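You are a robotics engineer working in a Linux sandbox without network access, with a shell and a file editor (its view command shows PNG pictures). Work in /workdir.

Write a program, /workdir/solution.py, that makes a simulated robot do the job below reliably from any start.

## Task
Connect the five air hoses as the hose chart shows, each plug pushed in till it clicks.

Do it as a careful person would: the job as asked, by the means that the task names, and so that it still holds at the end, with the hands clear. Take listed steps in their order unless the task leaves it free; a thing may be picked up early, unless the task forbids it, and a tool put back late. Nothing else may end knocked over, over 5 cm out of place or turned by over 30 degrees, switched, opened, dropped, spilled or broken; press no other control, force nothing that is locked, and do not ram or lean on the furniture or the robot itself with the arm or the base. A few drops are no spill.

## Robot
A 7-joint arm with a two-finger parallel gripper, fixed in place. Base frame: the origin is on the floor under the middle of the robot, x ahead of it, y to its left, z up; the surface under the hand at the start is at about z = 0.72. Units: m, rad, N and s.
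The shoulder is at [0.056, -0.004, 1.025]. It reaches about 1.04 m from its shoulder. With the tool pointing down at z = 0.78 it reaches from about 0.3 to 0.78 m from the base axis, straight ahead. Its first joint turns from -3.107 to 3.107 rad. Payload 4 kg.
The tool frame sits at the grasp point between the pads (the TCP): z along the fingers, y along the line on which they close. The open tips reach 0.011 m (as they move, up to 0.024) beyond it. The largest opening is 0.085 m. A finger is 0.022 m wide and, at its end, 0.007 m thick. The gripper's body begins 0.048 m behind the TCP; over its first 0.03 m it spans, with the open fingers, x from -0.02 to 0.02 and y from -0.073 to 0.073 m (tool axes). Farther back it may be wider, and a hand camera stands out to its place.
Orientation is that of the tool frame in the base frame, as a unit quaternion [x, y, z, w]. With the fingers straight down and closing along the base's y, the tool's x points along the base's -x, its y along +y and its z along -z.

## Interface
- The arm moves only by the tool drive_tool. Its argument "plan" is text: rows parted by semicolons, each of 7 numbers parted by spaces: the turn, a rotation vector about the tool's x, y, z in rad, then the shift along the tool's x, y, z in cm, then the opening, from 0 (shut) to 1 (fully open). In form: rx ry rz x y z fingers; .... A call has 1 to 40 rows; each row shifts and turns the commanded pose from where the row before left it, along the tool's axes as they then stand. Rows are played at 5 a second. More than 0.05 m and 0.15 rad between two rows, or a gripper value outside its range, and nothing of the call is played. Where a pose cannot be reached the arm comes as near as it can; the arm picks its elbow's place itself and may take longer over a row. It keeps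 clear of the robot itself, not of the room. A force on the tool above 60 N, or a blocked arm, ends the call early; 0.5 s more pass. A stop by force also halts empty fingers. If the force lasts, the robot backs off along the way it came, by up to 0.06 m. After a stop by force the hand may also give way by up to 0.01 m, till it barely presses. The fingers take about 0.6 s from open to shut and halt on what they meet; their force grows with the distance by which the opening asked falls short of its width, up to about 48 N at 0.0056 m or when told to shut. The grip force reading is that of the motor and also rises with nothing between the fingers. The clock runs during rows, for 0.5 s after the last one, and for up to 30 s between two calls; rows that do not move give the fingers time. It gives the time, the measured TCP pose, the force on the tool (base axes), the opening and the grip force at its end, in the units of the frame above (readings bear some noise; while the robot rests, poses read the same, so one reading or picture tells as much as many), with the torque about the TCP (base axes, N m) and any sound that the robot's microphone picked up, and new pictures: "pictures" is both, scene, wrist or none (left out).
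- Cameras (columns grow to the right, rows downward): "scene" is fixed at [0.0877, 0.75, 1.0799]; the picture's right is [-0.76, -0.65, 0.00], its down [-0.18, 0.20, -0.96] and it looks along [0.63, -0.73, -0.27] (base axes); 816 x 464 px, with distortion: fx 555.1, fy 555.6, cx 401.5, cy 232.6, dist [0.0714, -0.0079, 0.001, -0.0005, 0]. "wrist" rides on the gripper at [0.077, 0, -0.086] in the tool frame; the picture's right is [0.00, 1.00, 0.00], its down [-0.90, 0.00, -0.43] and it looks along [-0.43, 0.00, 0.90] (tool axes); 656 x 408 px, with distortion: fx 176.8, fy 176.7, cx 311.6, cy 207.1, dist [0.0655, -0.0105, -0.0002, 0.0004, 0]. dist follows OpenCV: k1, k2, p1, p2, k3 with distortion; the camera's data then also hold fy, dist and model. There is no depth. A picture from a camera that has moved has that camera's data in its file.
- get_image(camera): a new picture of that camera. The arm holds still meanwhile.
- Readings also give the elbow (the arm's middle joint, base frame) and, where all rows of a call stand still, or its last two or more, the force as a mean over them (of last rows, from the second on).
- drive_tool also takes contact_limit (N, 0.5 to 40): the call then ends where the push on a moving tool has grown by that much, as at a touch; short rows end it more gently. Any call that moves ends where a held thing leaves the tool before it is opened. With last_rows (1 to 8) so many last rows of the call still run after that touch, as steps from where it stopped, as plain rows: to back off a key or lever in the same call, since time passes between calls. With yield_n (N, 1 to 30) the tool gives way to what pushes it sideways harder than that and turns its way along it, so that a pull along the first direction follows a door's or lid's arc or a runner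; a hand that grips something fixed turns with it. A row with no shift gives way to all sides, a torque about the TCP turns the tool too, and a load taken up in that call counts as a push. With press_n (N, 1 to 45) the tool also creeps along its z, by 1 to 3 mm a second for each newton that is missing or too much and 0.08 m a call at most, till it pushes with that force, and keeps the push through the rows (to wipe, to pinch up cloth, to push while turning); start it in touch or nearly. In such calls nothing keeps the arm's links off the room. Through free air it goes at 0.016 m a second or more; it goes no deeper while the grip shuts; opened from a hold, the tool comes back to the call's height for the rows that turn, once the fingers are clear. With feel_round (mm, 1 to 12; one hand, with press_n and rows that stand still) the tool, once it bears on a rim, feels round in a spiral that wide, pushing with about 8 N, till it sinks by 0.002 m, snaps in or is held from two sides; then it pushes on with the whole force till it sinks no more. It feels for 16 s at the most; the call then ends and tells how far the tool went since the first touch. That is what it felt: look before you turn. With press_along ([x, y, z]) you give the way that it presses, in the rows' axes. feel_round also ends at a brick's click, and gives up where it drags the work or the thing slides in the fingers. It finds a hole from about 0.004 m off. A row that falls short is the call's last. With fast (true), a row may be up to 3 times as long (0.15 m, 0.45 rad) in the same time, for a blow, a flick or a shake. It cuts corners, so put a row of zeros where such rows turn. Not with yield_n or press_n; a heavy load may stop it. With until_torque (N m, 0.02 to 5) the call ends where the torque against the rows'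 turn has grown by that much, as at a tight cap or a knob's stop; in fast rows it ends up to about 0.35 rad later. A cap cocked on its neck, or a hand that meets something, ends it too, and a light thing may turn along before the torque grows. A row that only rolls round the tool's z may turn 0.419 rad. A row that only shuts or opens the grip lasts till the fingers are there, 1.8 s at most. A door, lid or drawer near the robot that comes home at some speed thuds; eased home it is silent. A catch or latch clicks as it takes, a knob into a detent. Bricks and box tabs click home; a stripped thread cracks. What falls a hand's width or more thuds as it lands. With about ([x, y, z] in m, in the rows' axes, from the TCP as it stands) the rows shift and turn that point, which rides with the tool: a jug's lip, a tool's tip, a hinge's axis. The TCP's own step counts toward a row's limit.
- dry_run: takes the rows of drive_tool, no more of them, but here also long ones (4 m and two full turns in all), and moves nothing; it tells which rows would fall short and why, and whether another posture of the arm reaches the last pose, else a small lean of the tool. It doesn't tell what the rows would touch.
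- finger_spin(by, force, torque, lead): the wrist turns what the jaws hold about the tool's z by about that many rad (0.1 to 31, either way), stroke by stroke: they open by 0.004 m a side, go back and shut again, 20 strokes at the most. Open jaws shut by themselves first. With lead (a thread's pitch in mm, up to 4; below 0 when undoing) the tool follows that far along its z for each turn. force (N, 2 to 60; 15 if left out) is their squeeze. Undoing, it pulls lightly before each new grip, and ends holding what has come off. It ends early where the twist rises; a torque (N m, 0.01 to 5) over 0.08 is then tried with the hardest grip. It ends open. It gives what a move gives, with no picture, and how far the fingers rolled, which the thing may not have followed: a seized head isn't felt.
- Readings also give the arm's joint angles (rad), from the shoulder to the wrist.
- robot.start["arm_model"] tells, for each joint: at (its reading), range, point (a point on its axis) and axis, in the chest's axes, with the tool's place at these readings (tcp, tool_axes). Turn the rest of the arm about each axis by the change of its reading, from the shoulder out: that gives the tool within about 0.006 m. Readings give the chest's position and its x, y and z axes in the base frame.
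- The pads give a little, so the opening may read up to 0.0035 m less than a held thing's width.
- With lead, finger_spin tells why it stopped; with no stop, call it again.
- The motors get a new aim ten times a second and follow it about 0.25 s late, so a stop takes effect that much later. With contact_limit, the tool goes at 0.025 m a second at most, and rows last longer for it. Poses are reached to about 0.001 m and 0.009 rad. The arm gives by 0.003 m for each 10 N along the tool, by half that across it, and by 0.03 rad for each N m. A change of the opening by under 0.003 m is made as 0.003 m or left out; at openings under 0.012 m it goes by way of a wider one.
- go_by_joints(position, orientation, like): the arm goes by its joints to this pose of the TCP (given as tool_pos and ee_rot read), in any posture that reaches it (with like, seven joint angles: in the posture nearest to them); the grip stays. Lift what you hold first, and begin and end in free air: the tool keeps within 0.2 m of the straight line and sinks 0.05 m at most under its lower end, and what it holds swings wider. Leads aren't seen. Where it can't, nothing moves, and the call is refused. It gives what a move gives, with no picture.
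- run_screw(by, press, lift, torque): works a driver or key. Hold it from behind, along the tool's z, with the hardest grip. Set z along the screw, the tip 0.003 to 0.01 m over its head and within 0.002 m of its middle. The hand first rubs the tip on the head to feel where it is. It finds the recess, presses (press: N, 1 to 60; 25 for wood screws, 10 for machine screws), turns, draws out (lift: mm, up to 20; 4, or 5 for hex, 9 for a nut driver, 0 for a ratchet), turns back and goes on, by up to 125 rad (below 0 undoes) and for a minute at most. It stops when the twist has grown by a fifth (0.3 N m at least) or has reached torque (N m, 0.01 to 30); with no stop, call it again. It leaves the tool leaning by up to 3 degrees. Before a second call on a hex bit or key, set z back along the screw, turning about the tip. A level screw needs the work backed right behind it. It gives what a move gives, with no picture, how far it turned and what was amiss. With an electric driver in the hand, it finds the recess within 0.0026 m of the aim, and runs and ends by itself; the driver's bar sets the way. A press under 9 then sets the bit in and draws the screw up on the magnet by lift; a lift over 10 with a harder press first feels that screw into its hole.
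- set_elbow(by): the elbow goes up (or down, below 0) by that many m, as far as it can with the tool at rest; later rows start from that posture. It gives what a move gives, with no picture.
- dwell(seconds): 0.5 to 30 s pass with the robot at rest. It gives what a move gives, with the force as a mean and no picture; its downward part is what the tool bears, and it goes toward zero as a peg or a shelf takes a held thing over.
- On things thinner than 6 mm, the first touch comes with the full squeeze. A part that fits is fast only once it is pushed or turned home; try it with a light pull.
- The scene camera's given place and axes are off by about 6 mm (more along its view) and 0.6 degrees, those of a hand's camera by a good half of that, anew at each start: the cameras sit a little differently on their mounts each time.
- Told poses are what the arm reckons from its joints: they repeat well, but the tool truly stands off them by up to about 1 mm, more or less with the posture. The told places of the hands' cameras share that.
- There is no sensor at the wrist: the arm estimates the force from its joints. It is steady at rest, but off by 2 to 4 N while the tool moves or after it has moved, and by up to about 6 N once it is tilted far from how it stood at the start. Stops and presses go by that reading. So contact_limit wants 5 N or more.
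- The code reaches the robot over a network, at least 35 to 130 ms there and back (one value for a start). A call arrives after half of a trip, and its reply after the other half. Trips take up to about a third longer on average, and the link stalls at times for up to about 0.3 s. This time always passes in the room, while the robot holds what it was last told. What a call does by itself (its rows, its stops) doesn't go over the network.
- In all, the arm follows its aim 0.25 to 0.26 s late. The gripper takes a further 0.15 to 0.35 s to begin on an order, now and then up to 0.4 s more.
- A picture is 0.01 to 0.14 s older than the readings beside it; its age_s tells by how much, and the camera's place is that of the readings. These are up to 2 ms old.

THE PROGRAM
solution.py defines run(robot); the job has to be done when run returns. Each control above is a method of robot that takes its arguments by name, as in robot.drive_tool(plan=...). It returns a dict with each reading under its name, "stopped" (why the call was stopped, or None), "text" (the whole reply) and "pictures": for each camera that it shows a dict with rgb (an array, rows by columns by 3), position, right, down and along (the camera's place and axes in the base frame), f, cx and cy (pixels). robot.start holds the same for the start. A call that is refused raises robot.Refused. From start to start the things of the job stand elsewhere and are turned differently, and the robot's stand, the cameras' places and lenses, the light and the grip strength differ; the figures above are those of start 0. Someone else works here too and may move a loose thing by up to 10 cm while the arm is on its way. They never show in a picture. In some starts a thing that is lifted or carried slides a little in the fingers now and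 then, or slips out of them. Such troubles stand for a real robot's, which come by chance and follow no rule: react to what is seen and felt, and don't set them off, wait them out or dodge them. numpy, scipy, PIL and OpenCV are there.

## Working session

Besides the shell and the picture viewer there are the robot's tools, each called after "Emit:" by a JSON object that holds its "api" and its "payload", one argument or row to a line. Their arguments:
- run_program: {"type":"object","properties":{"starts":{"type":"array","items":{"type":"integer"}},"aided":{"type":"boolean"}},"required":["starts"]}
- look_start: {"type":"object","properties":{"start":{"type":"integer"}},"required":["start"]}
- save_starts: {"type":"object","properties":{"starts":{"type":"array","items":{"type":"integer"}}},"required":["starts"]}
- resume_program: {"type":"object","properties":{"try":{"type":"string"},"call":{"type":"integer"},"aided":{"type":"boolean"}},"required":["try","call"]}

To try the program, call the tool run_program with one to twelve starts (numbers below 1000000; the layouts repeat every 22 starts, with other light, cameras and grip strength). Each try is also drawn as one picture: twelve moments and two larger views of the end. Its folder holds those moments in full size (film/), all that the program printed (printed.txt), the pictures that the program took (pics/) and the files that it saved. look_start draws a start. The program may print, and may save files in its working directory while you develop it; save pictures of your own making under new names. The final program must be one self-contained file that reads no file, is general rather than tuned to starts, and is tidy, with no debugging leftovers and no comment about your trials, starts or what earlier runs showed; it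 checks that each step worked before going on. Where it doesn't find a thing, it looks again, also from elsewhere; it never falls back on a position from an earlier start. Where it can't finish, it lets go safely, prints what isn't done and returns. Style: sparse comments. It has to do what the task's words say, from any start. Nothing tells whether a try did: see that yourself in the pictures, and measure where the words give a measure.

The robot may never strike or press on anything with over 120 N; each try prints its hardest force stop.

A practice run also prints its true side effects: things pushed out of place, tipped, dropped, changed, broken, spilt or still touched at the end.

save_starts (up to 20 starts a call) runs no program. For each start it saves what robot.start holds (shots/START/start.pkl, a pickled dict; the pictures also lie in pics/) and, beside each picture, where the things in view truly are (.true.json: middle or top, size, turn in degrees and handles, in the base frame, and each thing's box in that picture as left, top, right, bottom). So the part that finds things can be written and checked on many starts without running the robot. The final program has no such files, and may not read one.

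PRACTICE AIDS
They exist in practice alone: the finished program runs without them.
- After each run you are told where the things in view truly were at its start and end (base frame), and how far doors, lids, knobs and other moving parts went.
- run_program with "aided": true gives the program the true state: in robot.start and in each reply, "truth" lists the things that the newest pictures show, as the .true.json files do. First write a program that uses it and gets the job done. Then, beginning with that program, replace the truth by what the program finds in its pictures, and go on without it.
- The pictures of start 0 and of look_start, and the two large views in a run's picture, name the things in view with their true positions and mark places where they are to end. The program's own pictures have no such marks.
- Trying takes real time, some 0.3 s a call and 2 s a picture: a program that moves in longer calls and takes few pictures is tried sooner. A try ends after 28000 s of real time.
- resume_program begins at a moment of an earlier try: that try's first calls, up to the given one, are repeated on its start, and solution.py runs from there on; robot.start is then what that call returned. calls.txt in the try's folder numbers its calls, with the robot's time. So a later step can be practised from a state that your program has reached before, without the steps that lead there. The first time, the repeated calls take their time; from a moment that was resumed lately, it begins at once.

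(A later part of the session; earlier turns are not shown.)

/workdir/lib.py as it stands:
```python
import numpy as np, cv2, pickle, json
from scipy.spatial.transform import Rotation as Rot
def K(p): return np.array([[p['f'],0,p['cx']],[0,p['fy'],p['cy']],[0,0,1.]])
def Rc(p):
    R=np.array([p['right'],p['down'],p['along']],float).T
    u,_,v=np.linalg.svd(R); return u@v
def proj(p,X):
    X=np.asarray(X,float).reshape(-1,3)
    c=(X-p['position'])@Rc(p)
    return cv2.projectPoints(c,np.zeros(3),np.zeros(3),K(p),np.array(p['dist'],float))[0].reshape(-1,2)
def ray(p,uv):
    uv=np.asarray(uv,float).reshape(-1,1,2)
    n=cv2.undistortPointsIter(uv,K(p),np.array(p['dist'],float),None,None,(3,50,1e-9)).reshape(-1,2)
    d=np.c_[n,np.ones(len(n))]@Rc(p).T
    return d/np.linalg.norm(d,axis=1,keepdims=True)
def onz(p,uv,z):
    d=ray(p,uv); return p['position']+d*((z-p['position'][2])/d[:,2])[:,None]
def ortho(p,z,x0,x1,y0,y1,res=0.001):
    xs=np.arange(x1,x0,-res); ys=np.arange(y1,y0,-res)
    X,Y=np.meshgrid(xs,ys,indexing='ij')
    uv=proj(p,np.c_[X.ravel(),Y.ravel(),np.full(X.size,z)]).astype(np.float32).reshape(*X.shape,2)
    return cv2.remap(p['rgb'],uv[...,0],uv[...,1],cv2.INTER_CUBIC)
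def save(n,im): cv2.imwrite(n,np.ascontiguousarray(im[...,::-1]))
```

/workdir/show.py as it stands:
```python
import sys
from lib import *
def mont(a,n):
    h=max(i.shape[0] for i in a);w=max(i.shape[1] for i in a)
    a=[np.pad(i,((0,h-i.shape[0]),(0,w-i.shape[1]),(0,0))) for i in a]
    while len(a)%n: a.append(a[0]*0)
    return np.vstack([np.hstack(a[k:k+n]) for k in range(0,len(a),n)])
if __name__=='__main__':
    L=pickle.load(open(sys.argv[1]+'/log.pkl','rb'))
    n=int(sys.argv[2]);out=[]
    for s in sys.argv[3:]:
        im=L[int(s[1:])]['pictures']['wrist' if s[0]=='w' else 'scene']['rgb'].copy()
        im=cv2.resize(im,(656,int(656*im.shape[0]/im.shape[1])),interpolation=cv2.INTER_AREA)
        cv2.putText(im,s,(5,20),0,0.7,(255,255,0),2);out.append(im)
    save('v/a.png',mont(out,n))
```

View /workdir/v/a.png

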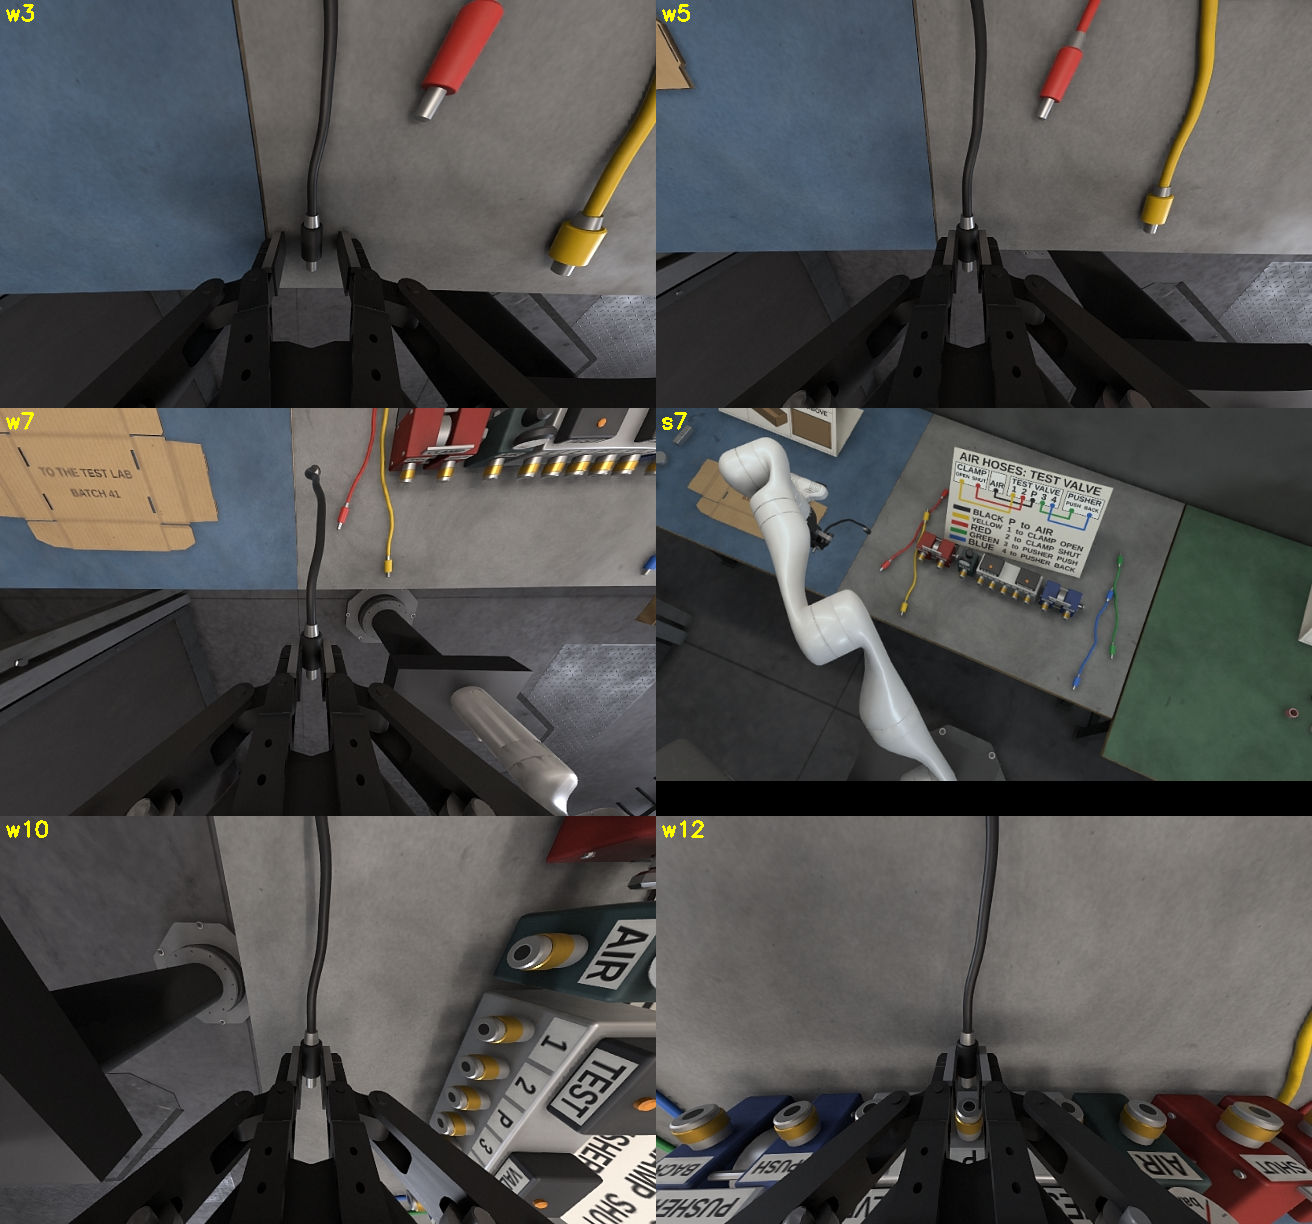

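View /workdir/runs/004_start2/film.png

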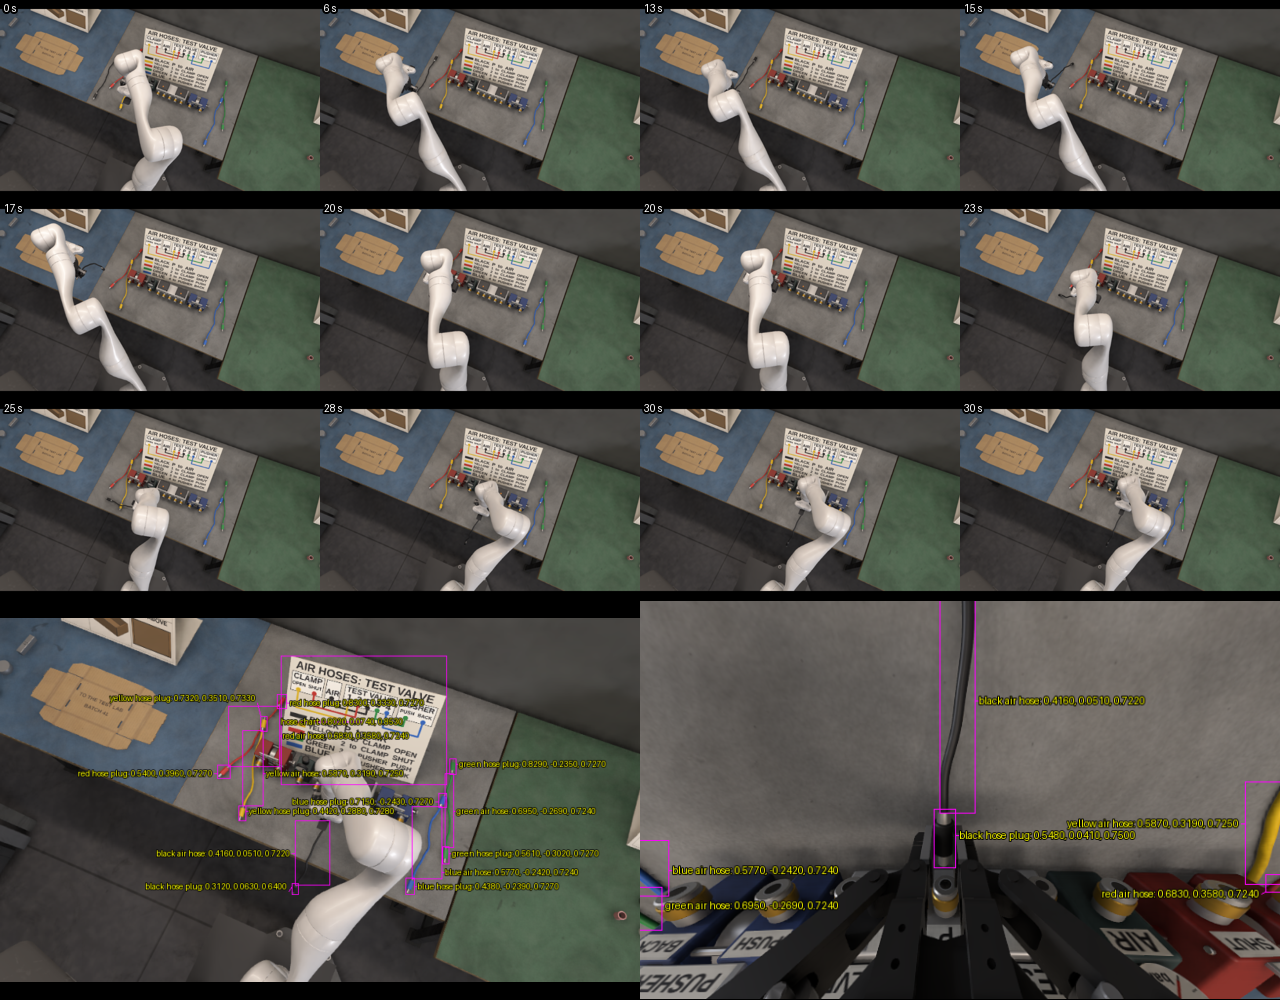

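```bash
cd /workdir; cat > exp_head.py <<'EOF'
import numpy as np, pickle
from scipy.spatial.transform import Rotation as Rot
LOG=[]
D=np.radians
def tool(yaw,pitch=0.0):
    return Rot.from_euler('z',yaw)*Rot.from_euler('y',np.pi-pitch)
KNOWN={'time','tool_pos','ee_rot','contact_force','ft_torque','gripper_width','grasp_force','joint angles','elbow','chest position','chest axes','pictures','text','stopped','truth','joints allow a turn about the tool\'s z of'}
class A:
    def __init__(s,robot,g=1.0):
        s.r=robot; s.last=robot.start; s.g=g; s.cmd=s.pose(); s.col=None
    def pose(s): return np.array(s.last['tool_pos']),Rot.from_quat(s.last['ee_rot'])
    def go(s,p=None,R=None,g=None,pictures=None,step=0.04,rstep=0.14,still=1,**kw):
        if g is not None: s.g=g
        p0,R0=s.cmd
        p=p0 if p is None else np.array(p,float); R=R0 if R is None else R
        rv=(R0.inv()*R).as_rotvec()
        n=int(max(1,np.ceil(np.linalg.norm(p-p0)/step),np.ceil(np.linalg.norm(rv)/rstep)))
        rows=[]
        for k in range(n):
            Rk=R0*Rot.from_rotvec(rv*k/n)
            d=Rk.inv().apply((p-p0)/n)*100
            rows.append(' '.join('%.5f'%v for v in [*(rv/n),*d,s.g]))
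        rows+=['0 0 0 0 0 0 %.3f'%s.g]*still
        if pictures: kw['pictures']=pictures
        s.last=s.r.drive_tool(plan=';'.join(rows),**kw)
        p1,R1=s.pose()
        s.cmd=(p,R) if not s.last['stopped'] else (p1,R)
        print(len(LOG),'go',p.round(4),'err',((p1-p)*1000).round(1),np.round((R.inv()*R1).as_rotvec(),3),'q7',s.last['joint angles'][6],s.last['contact_force'],s.last['gripper_width'],s.last['time'],{k:v for k,v in s.last.items() if k not in KNOWN})
        if pictures and s.col: print('      ',[(t['centre'],t['yaw'],t['tilt']) for t in s.last.get('truth',[]) if s.col+' hose p' in t['name']])
        LOG.append(dict(s.last))
        return s.last
EOF
cp exp_head.py solution.py; cat >> solution.py <<'EOF'
def run(robot):
    a=A(robot); a.col='black'
    a.go((0.45,0.4,0.95),tool(D(-90)),g=0.35)
    a.go((0.446,0.457,0.85),tool(D(-180)))
    a.go((0.446,0.457,0.7455),step=0.02)
    a.go(g=0.0,still=4)
    a.go((0.446,0.457,1.0),step=0.03)
    a.go((0.49,0.06,1.0),tool(D(-80)),step=0.03)
    a.go((0.49,0.06,0.80),step=0.02,pictures='both')
    a.go((0.52,0.04,0.78),step=0.01,pictures='both')
    for y in (-60,-40,-20,0):
        a.go((0.53,0.0403,0.7785),tool(D(y)),step=0.005,rstep=0.04,pictures='both')
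    a.go((0.55,0.0403,0.7785),step=0.005,pictures='both')
    a.go((0.575,0.0403,0.7785),step=0.002,contact_limit=10,pictures='both')
    a.go((0.58,0.0403,0.7785),step=0.001,contact_limit=30,pictures='both')
    p=a.pose()[0]
    a.go(p-[0.005,0,0],step=0.001,contact_limit=10,pictures='both')
    a.go(p-[0.001,0,0],g=0.27,still=4,pictures='both')
    a.go(p+[-0.01,0,0.1],pictures='both')
    a.last=robot.dwell(seconds=20)
    a.go(pictures='both')
    pickle.dump(LOG,open('log.pkl','wb'))
EOF
```

```text
(no output)
```

Emit:
{"api": "run_program", "payload": {
  "starts": [2],
  "aided": true
}}

```text
start 2: the program ran to its end; ended at 70 s after 20 calls; force stops 0; side effects: none; picture: runs/005_start2/film.png
truly, at the start (base frame, m): black air hose middle [0.58, 0.456, 0.724]; black hose plug middle [0.441, 0.457, 0.727], turned -90.0 degrees; black hose plug middle [0.718, 0.456, 0.727], turned 90.0 degrees; yellow air hose middle [0.587, 0.319, 0.725]; yellow hose plug middle [0.442, 0.288, 0.727], turned -79.0 degrees; red air hose middle [0.683, 0.358, 0.724]; red hose plug middle [0.54, 0.396, 0.727], turned -108.0 degrees; red hose plug middle [0.83, 0.333, 0.727], turned 83.0 degrees; green air hose middle [0.695, -0.269, 0.724]; green hose plug middle [0.561, -0.302, 0.727], turned -76.0 degrees; green hose plug middle [0.829, -0.235, 0.727], turned 104.0 degrees; blue air hose middle [0.577, -0.242, 0.724]; blue hose plug middle [0.438, -0.239, 0.727], turned -91.0 degrees; blue hose plug middle [0.715, -0.243, 0.727], turned 89.0 degrees; hose chart middle [0.802, 0.074, 0.853], turned -84.0 degrees
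truly, at the end (base frame, m): black air hose middle [0.438, 0.052, 0.734]; black hose plug middle [0.572, 0.042, 0.76], turned 90.0 degrees; black hose plug middle [0.325, 0.067, 0.663], turned -108.0 degrees; yellow air hose middle [0.585, 0.334, 0.725]; yellow hose plug middle [0.439, 0.347, 0.727], turned -103.0 degrees; yellow hose plug middle [0.732, 0.351, 0.733], turned 103.0 degrees; red air hose middle [0.683, 0.358, 0.724]; red hose plug middle [0.54, 0.396, 0.727], turned -108.0 degrees; red hose plug middle [0.83, 0.333, 0.727], turned 83.0 degrees; green air hose middle [0.695, -0.269, 0.724]; green hose plug middle [0.561, -0.302, 0.727], turned -76.0 degrees; green hose plug middle [0.829, -0.235, 0.727], turned 104.0 degrees; blue air hose middle [0.577, -0.242, 0.724]; blue hose plug middle [0.438, -0.239, 0.727], turned -91.0 degrees; blue hose plug middle [0.715, -0.243, 0.727], turned 89.0 degrees; hose chart middle [0.802, 0.074, 0.853], turned -84.0 degrees
truly, parts that move: card tray right inner wall turns from 90 (shut) to 0 (open) degrees: 0 at the start, 0 to 0 on the way, 0 at the end; card tray right wall top turns from 90 (shut) to 0 (open) degrees: 0 at the start, 0 to 0 on the way, 0 at the end; card tray right front ear turns from 90 (shut) to 0 (open) degrees: 0 at the start, 0 to 0 on the way, 0 at the end
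 0.7785] err [-0.6 -0.1  0.5] [-0.002  0.001  0.   ] q7 1.674 [-0.7, -1.4, 1.2] 0.0148 23.7 {}
       [([0.532, 0.036, 0.76], 30.0, 90), ([0.44, 0.295, 0.728], -167.0, 89)]
9 go [0.53   0.0403 0.7785] err [-0.8 -0.1  0.1] [-0.004  0.001  0.006] q7 1.93 [1.0, -0.4, -0.3] 0.0148 26.3 {}
       [([0.533, 0.037, 0.76], 49.0, 90), ([0.43, 0.282, 0.728], -176.0, 90)]
10 go [0.53   0.0403 0.7785] err [-0.5  0.2  0.1] [-0.002 -0.002  0.001] q7 2.204 [1.6, -0.7, -0.7] 0.0148 28.9 {}
       [([0.534, 0.039, 0.76], 70.0, 90), ([0.388, 0.253, 0.728], -169.0, 88)]
11 go [0.53   0.0403 0.7785] err [-0.7  0.1  0.3] [-0.002 -0.004  0.004] q7 2.477 [-0.3, -1.3, -0.1] 0.0148 31.4 {}
       [([0.534, 0.04, 0.76], 89.0, 90), ([0.322, 0.088, 0.624], -104.0, 24)]
12 go [0.55   0.0403 0.7785] err [-0.5  0.2  0.3] [-0.002 -0.004  0.004] q7 2.505 [-0.2, 0.3, 0.6] 0.0148 33.2 {}
       [([0.554, 0.041, 0.76], 90.0, 90), ([0.32, 0.072, 0.645], -104.0, 32)]
13 go [0.575  0.0403 0.7785] err [-15.6   1.6   0.4] [-0.004  0.008 -0.002] q7 2.532 [-0.7, 0.9, -0.3] 0.0148 35.7 {'stopped in row 10': "the force on the tool changed by as much as was asked; the commanded pose now lies on the row's line, as far along as the tool got"}
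       [([0.564, 0.042, 0.76], 90.0, 90), ([0.323, 0.069, 0.654], -107.0, 35)]
14 go [0.58   0.0403 0.7785] err [-13.3   1.6   0.7] [-0.006  0.026 -0.008] q7 2.56 [-26.2, 5.2, 8.7] 0.0148 40.7 {}
       [([0.57, 0.042, 0.76], 90.0, 89), ([0.326, 0.068, 0.661], -109.0, 38)]
15 go [0.5617 0.0419 0.7792] err [ 6.1 -0.2 -0.7] [-0.006 -0.006 -0.004] q7 2.536 [-0.2, 3.4, -0.6] 0.0148 45.2 {'heard': 'snap', 'stopped in row 19': "the force on the tool changed by as much as was asked; the commanded pose now lies on the row's line, as far along as the tool got"}
       [([0.572, 0.042, 0.76], 90.0, 91), ([0.325, 0.067, 0.663], -107.0, 39)]
16 go [0.5657 0.0419 0.7792] err [-0.3 -2.1  0.5] [ 0.002 -0.002  0.002] q7 2.529 [0.4, 0.0, -0.2] 0.0232 46.8 {'mean force': [0.45, 0.36, -0.48]}
       [([0.572, 0.042, 0.76], 90.0, 90), ([0.325, 0.067, 0.663], -108.0, 39)]
17 go [0.5567 0.0419 0.8792] err [-0.5 -2.5  0.1] [ 0.    -0.004  0.002] q7 2.608 [-1.0, -0.3, 0.3] 0.0232 48.1 {}
       [([0.572, 0.042, 0.76], 90.0, 90), ([0.325, 0.067, 0.663], -108.0, 39)]
18 go [0.5567 0.0419 0.8792] err [-0.5 -2.4  0. ] [ 0.    -0.002  0.002] q7 2.608 [-1.0, -0.2, 0.2] 0.0232 69.6 {'mean force': [-0.97, 0.03, 0.31]}
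       [([0.572, 0.042, 0.76], 90.0, 90), ([0.325, 0.067, 0.663], -108.0, 39)]
```

```bash
cd /workdir; cat > coarse.py <<'EOF'
from lib import *
from show import mont
PORTS=np.array([0.262,0.198,0.126,0.072,0.036,0,-0.036,-0.072,-0.125,-0.189])
def balance(rgb):
    f=rgb.astype(np.float32)+4
    l=np.log(f); a=l[...,0]-l[...,1]; b=l[...,2]-l[...,1]
    m=(f.mean(2)>45)&(f.max(2)<240)
    c=np.zeros(2)
    for r in (0.25,0.15,0.1,0.07):
        k=m&(np.hypot(a-c[0],b-c[1])<r); c=np.array([np.median(a[k]),np.median(b[k])])
    return f*np.exp([-c[0],0,-c[1]]).astype(np.float32),c
def feats(f):
    R,G,B=f[...,0],f[...,1],f[...,2]; s=f.max(2)+10
    return dict(red=(R-np.maximum(G,B))/s,blue=(B-np.maximum(R,G))/s,yellow=(np.minimum(R,G)-B)/s,green=(G-np.maximum(R,B))/s)
def plane(p,img,z,xs,ys):
    X,Y=np.meshgrid(xs,ys,indexing='ij')
    P=np.c_[X.ravel(),Y.ravel(),np.full(X.size,z)]
    c=(P-p['position'])@Rc(p)
    uv=proj(p,P); uv[(c[:,2]<0.02)|(np.hypot(c[:,0],c[:,1])>2.1*c[:,2])]=-99
    uv=uv.astype(np.float32).reshape(*X.shape,2)
    return cv2.remap(img,uv[...,0],uv[...,1],cv2.INTER_LINEAR)
def find_rig(p):
    f,c=balance(p['rgb']);F=feats(f)
    res=0.003;xs=np.arange(-0.3,1.1,res);ys=np.arange(-0.9,1.1,res)
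    red=cv2.blur(np.clip(plane(p,F['red'],0.78,xs,ys)/0.4,0,1),(9,9))
    blue=cv2.blur(np.clip(plane(p,F['blue'],0.78,xs,ys)/0.35,0,1),(9,9))
    y=np.clip(plane(p,F['yellow'],0.764,xs,ys)/0.4,0,1)
    y=cv2.GaussianBlur(y,(0,0),1.2)
    def at(m,P): return ni.map_coordinates(m,[(P[...,0]-xs[0])/res,(P[...,1]-ys[0])/res],order=1)
    I,J=np.nonzero(red>0.5);C=np.c_[xs[I],ys[J]]
    best=(-1,)
    for yaw in np.radians(np.arange(-90,120,0.5)):
        u=np.array([np.cos(yaw),np.sin(yaw)]);v=np.array([-u[1],u[0]])
        O=C-0.05*u-0.198*v
        pts=lambda us,vs:O[:,None]+np.asarray(us)[...,None]*u+np.asarray(vs)[...,None]*v
        s=at(y,pts(0.009,PORTS)).mean(1)*3-at(y,pts(0.009,(PORTS[1:]+PORTS[:-1])/2)).mean(1)*3
        s+=0.5*at(red,pts(0.05,PORTS[:2])).mean(1)+0.5*at(blue,pts(0.05,PORTS[-2:])).mean(1)
        k=s.argmax()
        if s[k]>best[0]: best=(s[k],O[k],yaw)
    return best
from scipy import ndimage as ni
if __name__=='__main__':
    out=[];RG={}
    for i in range(22):
        d=pickle.load(open(f'shots/{i}/start.pkl','rb'))
        r=[find_rig(d['pictures'][c]) for c in ('wrist','scene')]
        print(i,*['%.2f %s %.1f |'%(s,O.round(3),np.degrees(y)) for s,O,y in r])
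        k=int(r[1][0]>r[0][0]);s,O,yaw=r[k];RG[i]=(O,yaw)
    pickle.dump(RG,open('v/RG.pkl','wb'))
EOF
time python3 coarse.py
```

```text
0 2.12 [ 0.639 -0.006] 0.5 | 1.20 [0.625 0.004] 2.5 |
1 2.32 [0.417 0.338] 45.0 | 2.63 [0.417 0.348] 46.0 |
2 3.05 [0.589 0.042] 0.0 | 0.74 [0.626 0.038] -15.0 |
3 2.73 [0.418 0.412] 44.5 | 1.25 [0.364 0.415] 49.5 |
4 2.46 [0.346 0.337] 44.5 | 2.87 [0.354 0.338] 45.0 |
5 1.58 [0.459 0.234] 46.0 | 3.09 [0.448 0.232] 44.5 |
6 3.04 [ 0.435 -0.153] 0.5 | 2.61 [ 0.44  -0.162] -0.5 |
7 1.74 [0.357 0.407] 45.0 | 2.96 [0.333 0.398] 45.0 |
8 2.61 [0.593 0.045] -0.5 | 1.21 [0.595 0.009] -3.5 |
9 3.14 [0.456 0.308] 45.0 | 2.05 [0.466 0.265] 44.5 |
10 3.17 [ 0.433 -0.114] 0.0 | 1.89 [ 0.44  -0.089] 2.0 |
11 2.74 [0.453 0.305] 45.0 | 2.83 [0.456 0.314] 45.0 |
12 2.39 [0.42  0.263] 45.0 | 1.90 [0.427 0.276] 45.5 |
13 1.57 [0.457 0.229] 44.5 | 2.86 [0.462 0.23 ] 45.0 |
14 2.87 [0.348 0.407] 45.0 | 2.80 [0.351 0.404] 45.0 |
15 2.88 [0.423 0.41 ] 45.0 | 0.88 [0.393 0.43 ] 53.5 |
16 1.96 [0.387 0.303] 46.0 | 3.00 [0.394 0.312] 45.5 |
17 3.18 [0.384 0.302] 45.0 | 1.00 [0.362 0.389] 27.5 |
18 2.99 [0.354 0.335] 45.0 | 1.92 [0.342 0.333] 44.0 |
19 2.11 [0.564 0.33 ] 44.0 | 1.06 [0.472 0.486] -42.0 |
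20 3.01 [ 0.439 -0.012] 0.0 | 3.08 [0.428 0.003] -0.5 |
21 2.41 [0.583 0.042] 0.0 | 1.72 [0.56  0.066] -0.5 |
real	0m38.766s
user	0m46.489s
sys	0m4.575s
```

```bash
cd /workdir; cat > lay.py <<'EOF'
from coarse import *
out=[];RG={}
for i in range(22):
    d=pickle.load(open(f'shots/{i}/start.pkl','rb'));p=d['pictures']['wrist']
    s,O,yaw=find_rig(p);yaw=np.radians(45*round(np.degrees(yaw)/45));RG[i]=(O,yaw)
    u=np.array([np.cos(yaw),np.sin(yaw)]);v=np.array([-u[1],u[0]])
    us=np.arange(0.32,-0.36,-0.003);vs=np.arange(0.6,-0.55,-0.003)
    U,V=np.meshgrid(us,vs,indexing='ij');XY=O+U[...,None]*u+V[...,None]*v
    uv=proj(p,np.c_[XY.reshape(-1,2),np.full(U.size,0.72)]).astype(np.float32).reshape(*U.shape,2)
    im=cv2.remap(p['rgb'],uv[...,0],uv[...,1],cv2.INTER_LINEAR)
    im=np.clip(im*(120/np.median(im[100:160,150:250])),0,255).astype(np.uint8)
    prof=im[:,150:260].mean((1,2));k=np.argmin(np.diff(prof)[140:])+140
    T={}
    for c in ('scene','wrist'):
        for t in json.load(open(f'shots/{i}/pics/000_{c}.true.json'))['things']: T[(t['name'],tuple(t['centre']))]=t
    txt=''
    for (n,c),t in sorted(T.items()):
        if 'plug' not in n: continue
        a,b=(np.array(c[:2])-O)@u,(np.array(c[:2])-O)@v
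        h=np.radians(t['yaw']-90)-yaw
        col=dict(black=(0,0,0),red=(255,0,0),yellow=(255,255,0),green=(0,255,0),blue=(0,120,255))[n.split()[0]]
        q=np.array([(0.6-b)/0.003,(0.32-a)/0.003]);e=np.array([-np.sin(h),-np.cos(h)])*8
        cv2.line(im,tuple((q-e).astype(int)),tuple((q+e).astype(int)),col,3);cv2.circle(im,tuple((q+e).astype(int)),2,(255,255,255),-1)
        if a<0.06: txt+=' %s %.2f %.2f %d r%.2f|'%(n[:3],a,b,(np.degrees(h))%360,np.hypot(*c[:2]))
    print(i,'edge %.3f'%us[k],'base uv %.2f %.2f'%(-O@u,-O@v),txt)
    cv2.putText(im,str(i),(5,20),0,0.7,(255,255,0),2);out.append(im)
pickle.dump(RG,open('v/RG.pkl','wb'))
save('v/a.png',mont(out,4))
EOF
python3 lay.py
```

```text
0 edge -0.199 base uv -0.64 0.01  bla -0.08 0.43 177 r0.70| blu -0.15 -0.37 205 r0.62| gre -0.03 -0.24 164 r0.66| red -0.14 0.36 182 r0.61| yel -0.07 0.27 191 r0.63|
1 edge -0.199 base uv -0.53 0.06  bla -0.14 0.42 181 r0.54| blu -0.10 -0.31 347 r0.57| gre -0.03 -0.35 183 r0.65| red -0.08 0.47 272 r0.61| red -0.12 0.18 63 r0.43| yel -0.10 0.32 166 r0.51|
2 edge -0.199 base uv -0.59 -0.04  bla -0.15 0.41 180 r0.64| blu -0.15 -0.28 179 r0.50| gre -0.03 -0.34 194 r0.64| red -0.05 0.35 162 r0.67| yel -0.15 0.25 191 r0.53|
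3 edge -0.199 base uv -0.59 0.00  bla -0.02 0.39 162 r0.68| blu -0.07 -0.29 170 r0.59| gre 0.01 -0.35 196 r0.69| red -0.10 0.35 195 r0.60| yel -0.04 0.30 195 r0.63|
4 edge -0.196 base uv -0.48 0.01  bla -0.13 0.42 183 r0.55| blu -0.14 -0.29 186 r0.45| gre -0.05 -0.24 179 r0.50| red 0.01 0.35 167 r0.60| yel -0.12 0.32 172 r0.48|
5 edge -0.202 base uv -0.49 0.16  bla -0.07 0.41 179 r0.49| blu -0.03 -0.31 188 r0.65| gre -0.09 -0.37 185 r0.66| red -0.10 0.25 32 r0.40| yel -0.14 0.32 172 r0.39|
6 edge -0.193 base uv -0.43 0.15  bla -0.03 0.45 149 r0.51| blu -0.09 -0.26 169 r0.54| gre -0.10 -0.34 202 r0.59| red -0.13 0.38 189 r0.38| yel -0.13 0.30 185 r0.34|
7 edge -0.208 base uv -0.54 -0.04  bla -0.08 0.41 179 r0.65| blu -0.08 -0.27 347 r0.52| gre -0.05 -0.31 188 r0.56| red -0.09 0.37 167 r0.61| yel -0.13 0.31 176 r0.53|
8 edge -0.199 base uv -0.59 -0.05  bla -0.02 0.44 162 r0.75| blu -0.11 -0.27 176 r0.53| gre -0.02 -0.24 185 r0.61| red -0.10 0.37 164 r0.64| yel -0.12 0.32 178 r0.60|
9 edge -0.202 base uv -0.54 0.10  bla -0.16 0.43 179 r0.50| blu -0.09 -0.19 163 r0.53| gre -0.00 -0.36 194 r0.71| red -0.12 0.38 170 r0.50| yel -0.15 0.31 173 r0.44|
10 edge -0.151 base uv -0.43 0.11  bla -0.14 0.44 178 r0.44| blu -0.12 -0.28 181 r0.50| gre -0.06 -0.35 180 r0.59| red 0.00 0.36 343 r0.50| yel -0.02 0.30 200 r0.46|
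11 edge -0.199 base uv -0.54 0.10  bla -0.11 0.35 196 r0.49| blu -0.06 -0.25 164 r0.60| gre -0.15 -0.36 176 r0.60| red -0.06 0.45 336 r0.59| yel -0.14 0.32 173 r0.45|
12 edge -0.196 base uv -0.48 0.11  bla -0.02 0.43 168 r0.56| blu -0.13 -0.33 197 r0.56| gre -0.04 -0.21 152 r0.55| red -0.13 0.41 173 r0.47| yel -0.12 0.33 183 r0.42|
13 edge -0.196 base uv -0.48 0.16  bla -0.01 0.45 153 r0.55| blu -0.02 -0.28 179 r0.64| gre -0.06 -0.33 180 r0.64| red -0.08 0.36 191 r0.45| yel 0.02 0.31 173 r0.52|
14 edge -0.196 base uv -0.53 -0.04  bla -0.10 0.44 178 r0.65| blu -0.14 -0.30 185 r0.47| gre -0.06 -0.23 176 r0.51| red -0.11 0.38 181 r0.60| yel -0.07 0.30 186 r0.57|
15 edge -0.199 base uv -0.59 0.01  bla -0.13 0.41 183 r0.61| blu -0.15 -0.30 183 r0.54| gre -0.10 -0.34 176 r0.60| red -0.07 0.37 176 r0.63| yel -0.15 0.31 177 r0.54|
16 edge -0.196 base uv -0.49 0.06  bla -0.15 0.42 183 r0.49| blu -0.12 -0.26 172 r0.48| gre -0.05 -0.32 170 r0.58| red -0.07 0.39 180 r0.53| yel -0.03 0.32 174 r0.53|
17 edge -0.196 base uv -0.48 0.06  bla -0.04 0.34 169 r0.53| blu -0.14 -0.29 183 r0.49| gre -0.01 -0.21 335 r0.54| red -0.14 0.40 175 r0.49| yel -0.13 0.35 174 r0.46|
18 edge -0.193 base uv -0.49 0.01  bla -0.02 0.44 182 r0.63| blu -0.04 -0.23 163 r0.51| gre -0.12 -0.35 188 r0.52| red -0.14 0.32 193 r0.46| yel -0.06 0.36 171 r0.55|
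19 edge -0.202 base uv -0.63 0.17  bla -0.09 0.44 176 r0.60| blu -0.14 -0.16 163 r0.59| gre -0.12 -0.32 182 r0.71| red 0.00 0.35 181 r0.66| yel -0.09 0.31 182 r0.56|
20 edge -0.196 base uv -0.44 0.01  bla -0.07 0.44 175 r0.56| blu -0.14 -0.20 197 r0.37| gre -0.09 -0.33 180 r0.49| red -0.07 0.38 178 r0.53| yel -0.09 0.32 167 r0.47|
21 edge -0.199 base uv -0.58 -0.04  bla -0.00 0.45 145 r0.76| blu -0.14 -0.17 165 r0.46| gre -0.12 -0.36 177 r0.56| red -0.14 0.28 181 r0.55| yel -0.08 0.32 202 r0.62|
```

View /workdir/v/a.png

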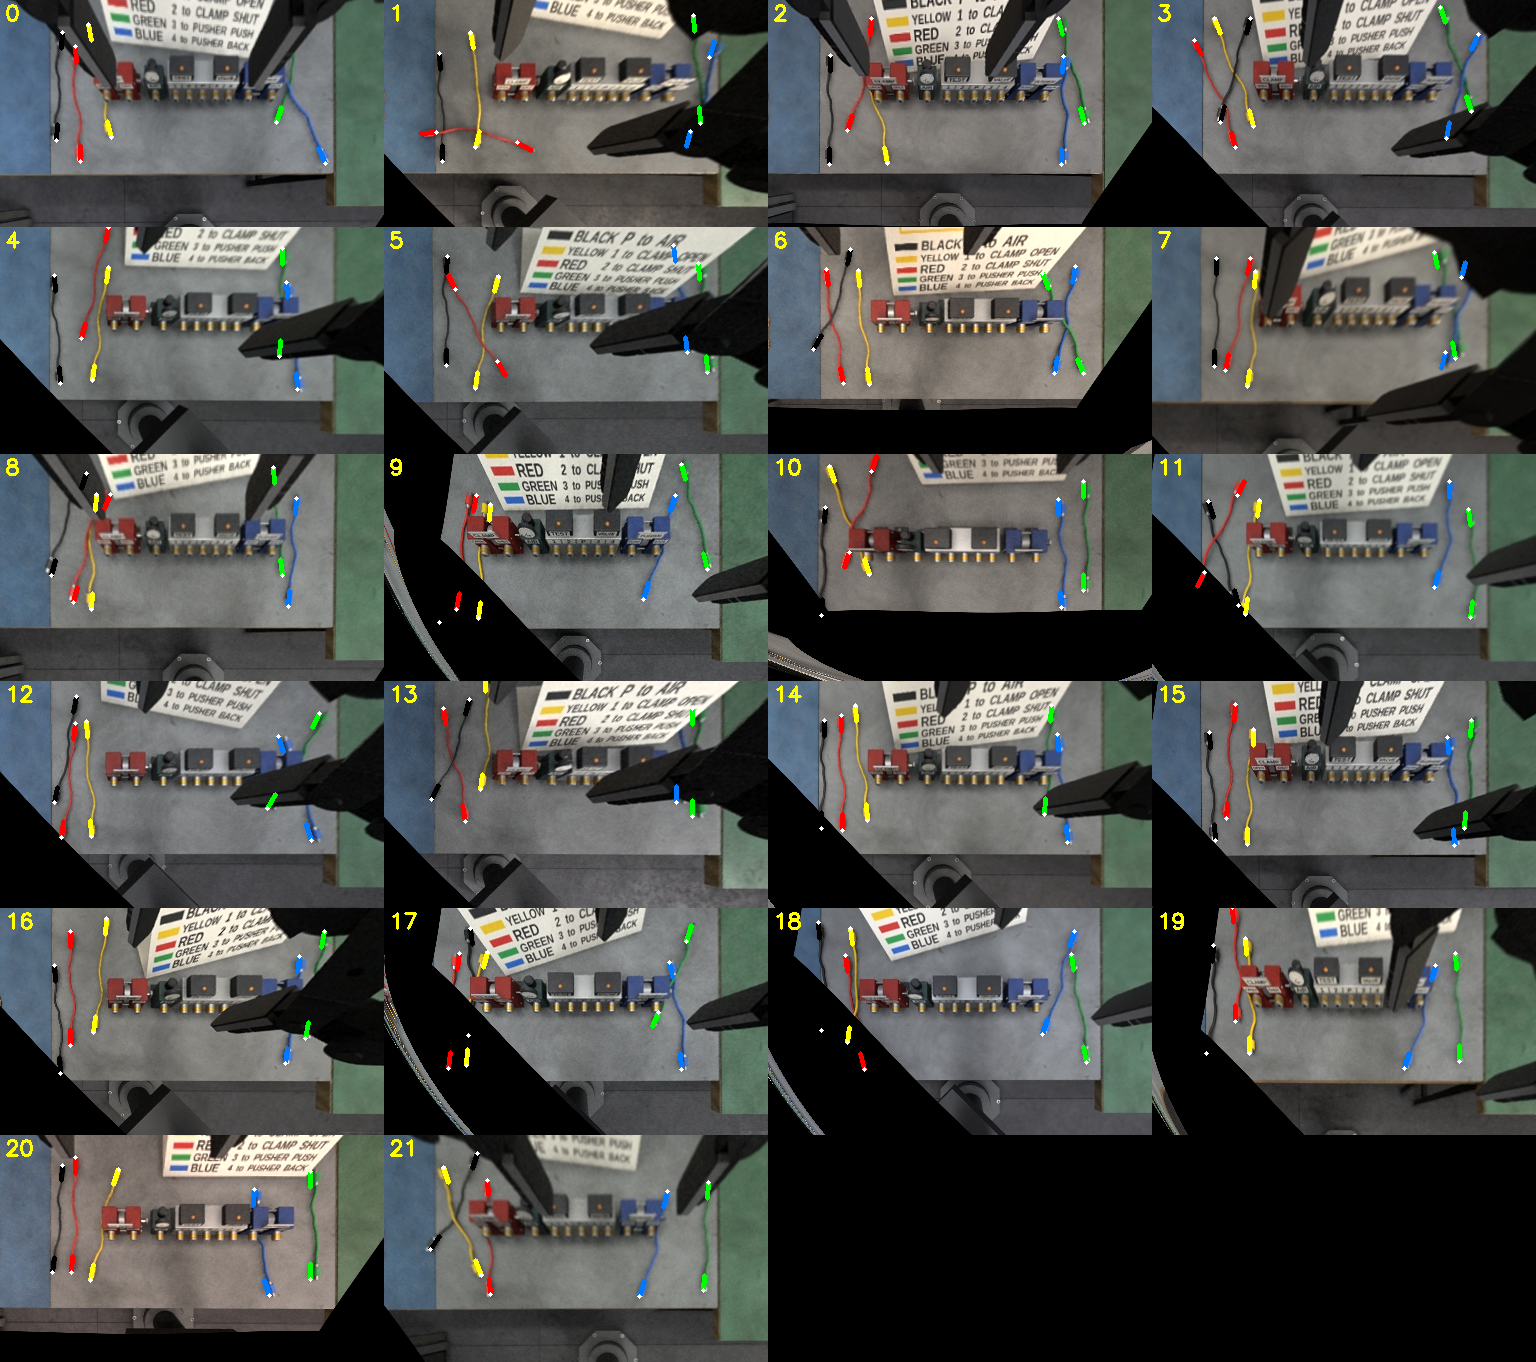

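```bash
cd /workdir; python3 -c "
from show import *
save('v/a.png',mont([cv2.imread(f'shots/{i}/pics/000_scene.png')[...,::-1] for i in (18,19,20,21)],2))"
```

```text
(no output)
```

View /workdir/v/a.png

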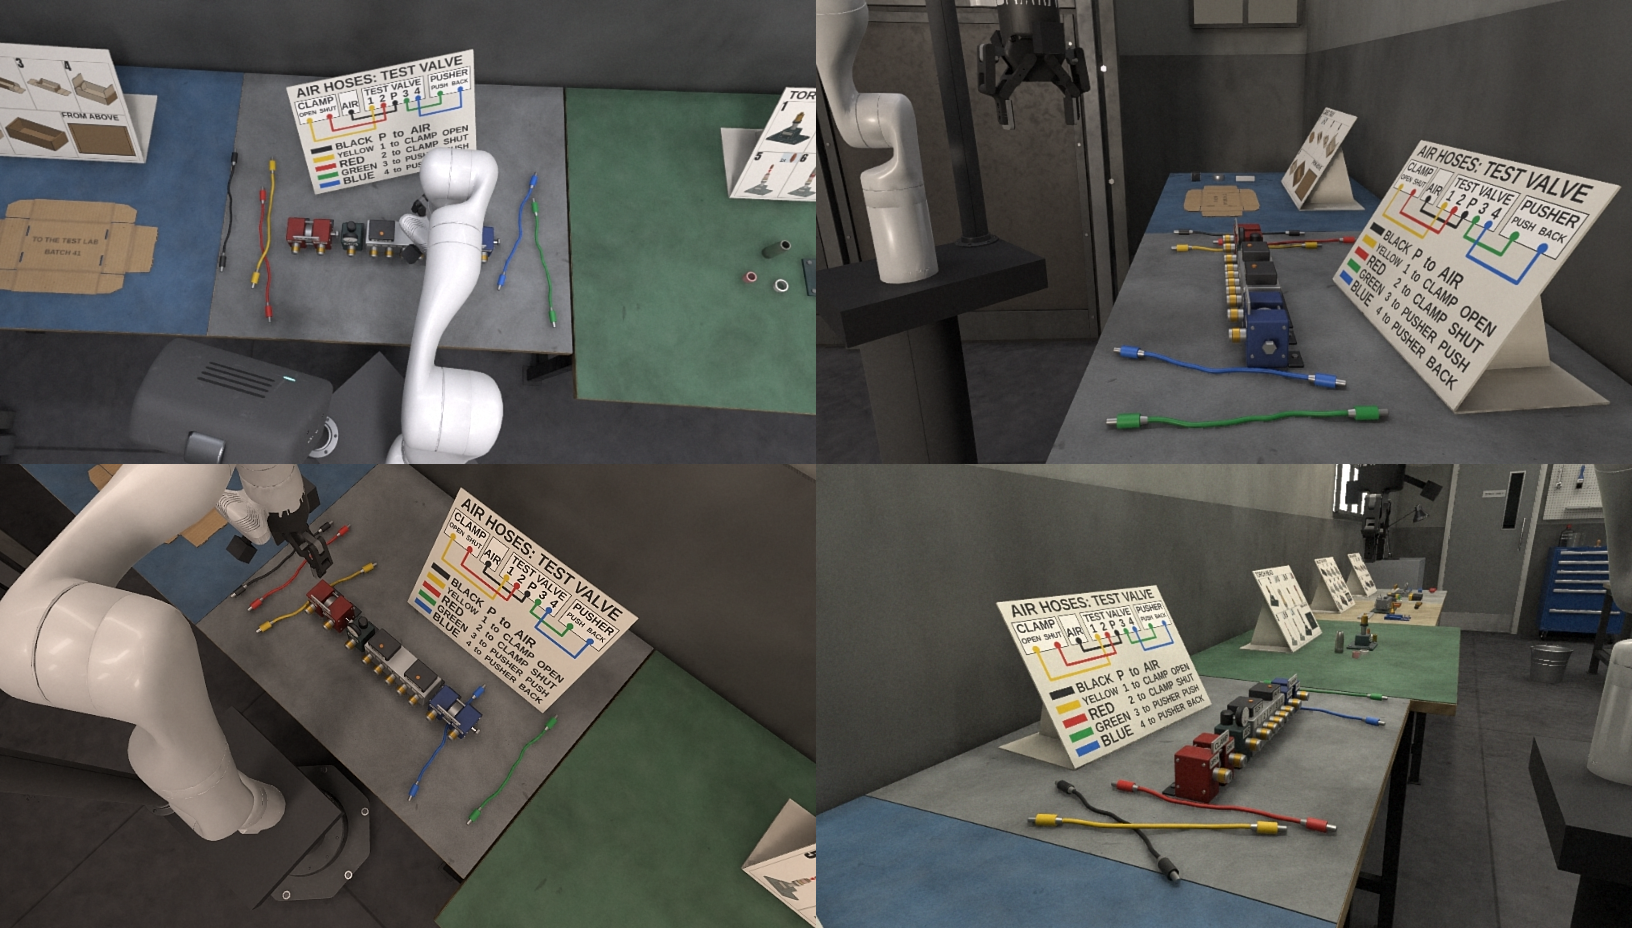

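```bash
cd /workdir; tail -4 runs/005_start2/calls.txt; head -12 runs/005_start2/printed.txt | cut -c1-200; cp exp_head.py solution.py; cat >> solution.py <<'EOF'
def run(robot):
    a=A(robot,0.27); a.col='black'
    O=np.array([0.5824,0.042,0])
    def at(u,v,z): return O+[u,v,z]
    a.go(at(-0.10,0,0.86),tool(D(-90)),g=0.5)
    a.go(at(-0.155,0.01,0.84),tool(D(-180)),pictures='both')
    a.go(at(-0.155,0.01,0.7445),step=0.02,pictures='both')
    a.go(at(-0.155,0.01,0.7455),g=0.14,still=3,pictures='both')
    for v,y in ((0.05,-205),(0.09,-230),(0.12,-250),(0.15,-260),(0.17,-260)):
        a.go(at(-0.155,v,0.7455),tool(D(y)),step=0.008,pictures='both')
    a.go(at(-0.150,0.17,0.7450),tool(D(-245)),g=0.38,still=3,pictures='both')
    a.go(at(-0.150,0.19,0.7450),step=0.005,pictures='both')
    a.go(at(-0.150,0.205,0.7450),step=0.005,pictures='both')
    a.go(at(-0.150,0.215,0.7450),step=0.005,pictures='both')
    a.go(g=0,still=4,pictures='both')
    pickle.dump(LOG,open('log.pkl','wb'))
EOF
```

```text
17 46.8 s drive_tool
18 48.1 s drive_tool
19 68.7 s dwell
20 69.6 s drive_tool
0 go [0.45 0.4  0.95] err [-0.4 -0.1  0. ] [0. 0. 0.] q7 0.571 [-0.6, -1.5, 1.8] 0.03 3.3 {}
1 go [0.446 0.457 0.85 ] err [ 0.1  0.  -0.1] [0.    0.    0.002] q7 -0.885 [0.5, -0.7, 1.7] 0.03 6.5 {}
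2 go [0.446  0.457  0.7455] err [-0.5  0.1  0.6] [0. 0. 0.] q7 -0.885 [0.5, -0.6, 1.4] 0.03 8.4 {}
3 go [0.446  0.457  0.7455] err [-0.5  0.1  0.7] [0. 0. 0.] q7 -0.885 [0.5, -0.5, 1.6] 0.0148 10.4 {'mean force': [0.58, -0.42, 1.49]}
4 go [0.446 0.457 1.   ] err [-0.1  0.   1. ] [0. 0. 0.] q7 -0.874 [1.0, -0.2, -0.6] 0.0148 12.9 {}
5 go [0.49 0.06 1.  ] err [-0.5  0.   1. ] [-0.003 -0.003  0.003] q7 1.477 [0.6, 0.0, 0.7] 0.0148 16.6 {}
6 go [0.49 0.06 0.8 ] err [-0.9  0.1  0.8] [-0.003 -0.003  0.003] q7 1.353 [-0.1, 0.1, -0.2] 0.0148 19.4 {}
       [([0.49, 0.056, 0.782], 10.0, 90), ([0.43, 0.32, 0.729], -165.0, 79)]
7 go [0.52 0.04 0.78] err [-0.2 -0.4  1. ] [-0.003 -0.003  0.003] q7 1.4 [0.1, 0.7, 0.8] 0.0148 21.1 {}
       [([0.521, 0.035, 0.762], 10.0, 90), ([0.442, 0.297, 0.728], -158.0, 86)]
8 go [0.53   0.0403 0.7785] err [-0.6 -0.1  0.5] [-0.002  0.001  0.   ] q7 1.674 [-0.7, -1.4, 1.2] 0.0148 23.7 {}
       [([0.532, 0.036, 0.76], 30.0, 90), ([0.44, 0.295, 0.728], -167.0, 89)]
```

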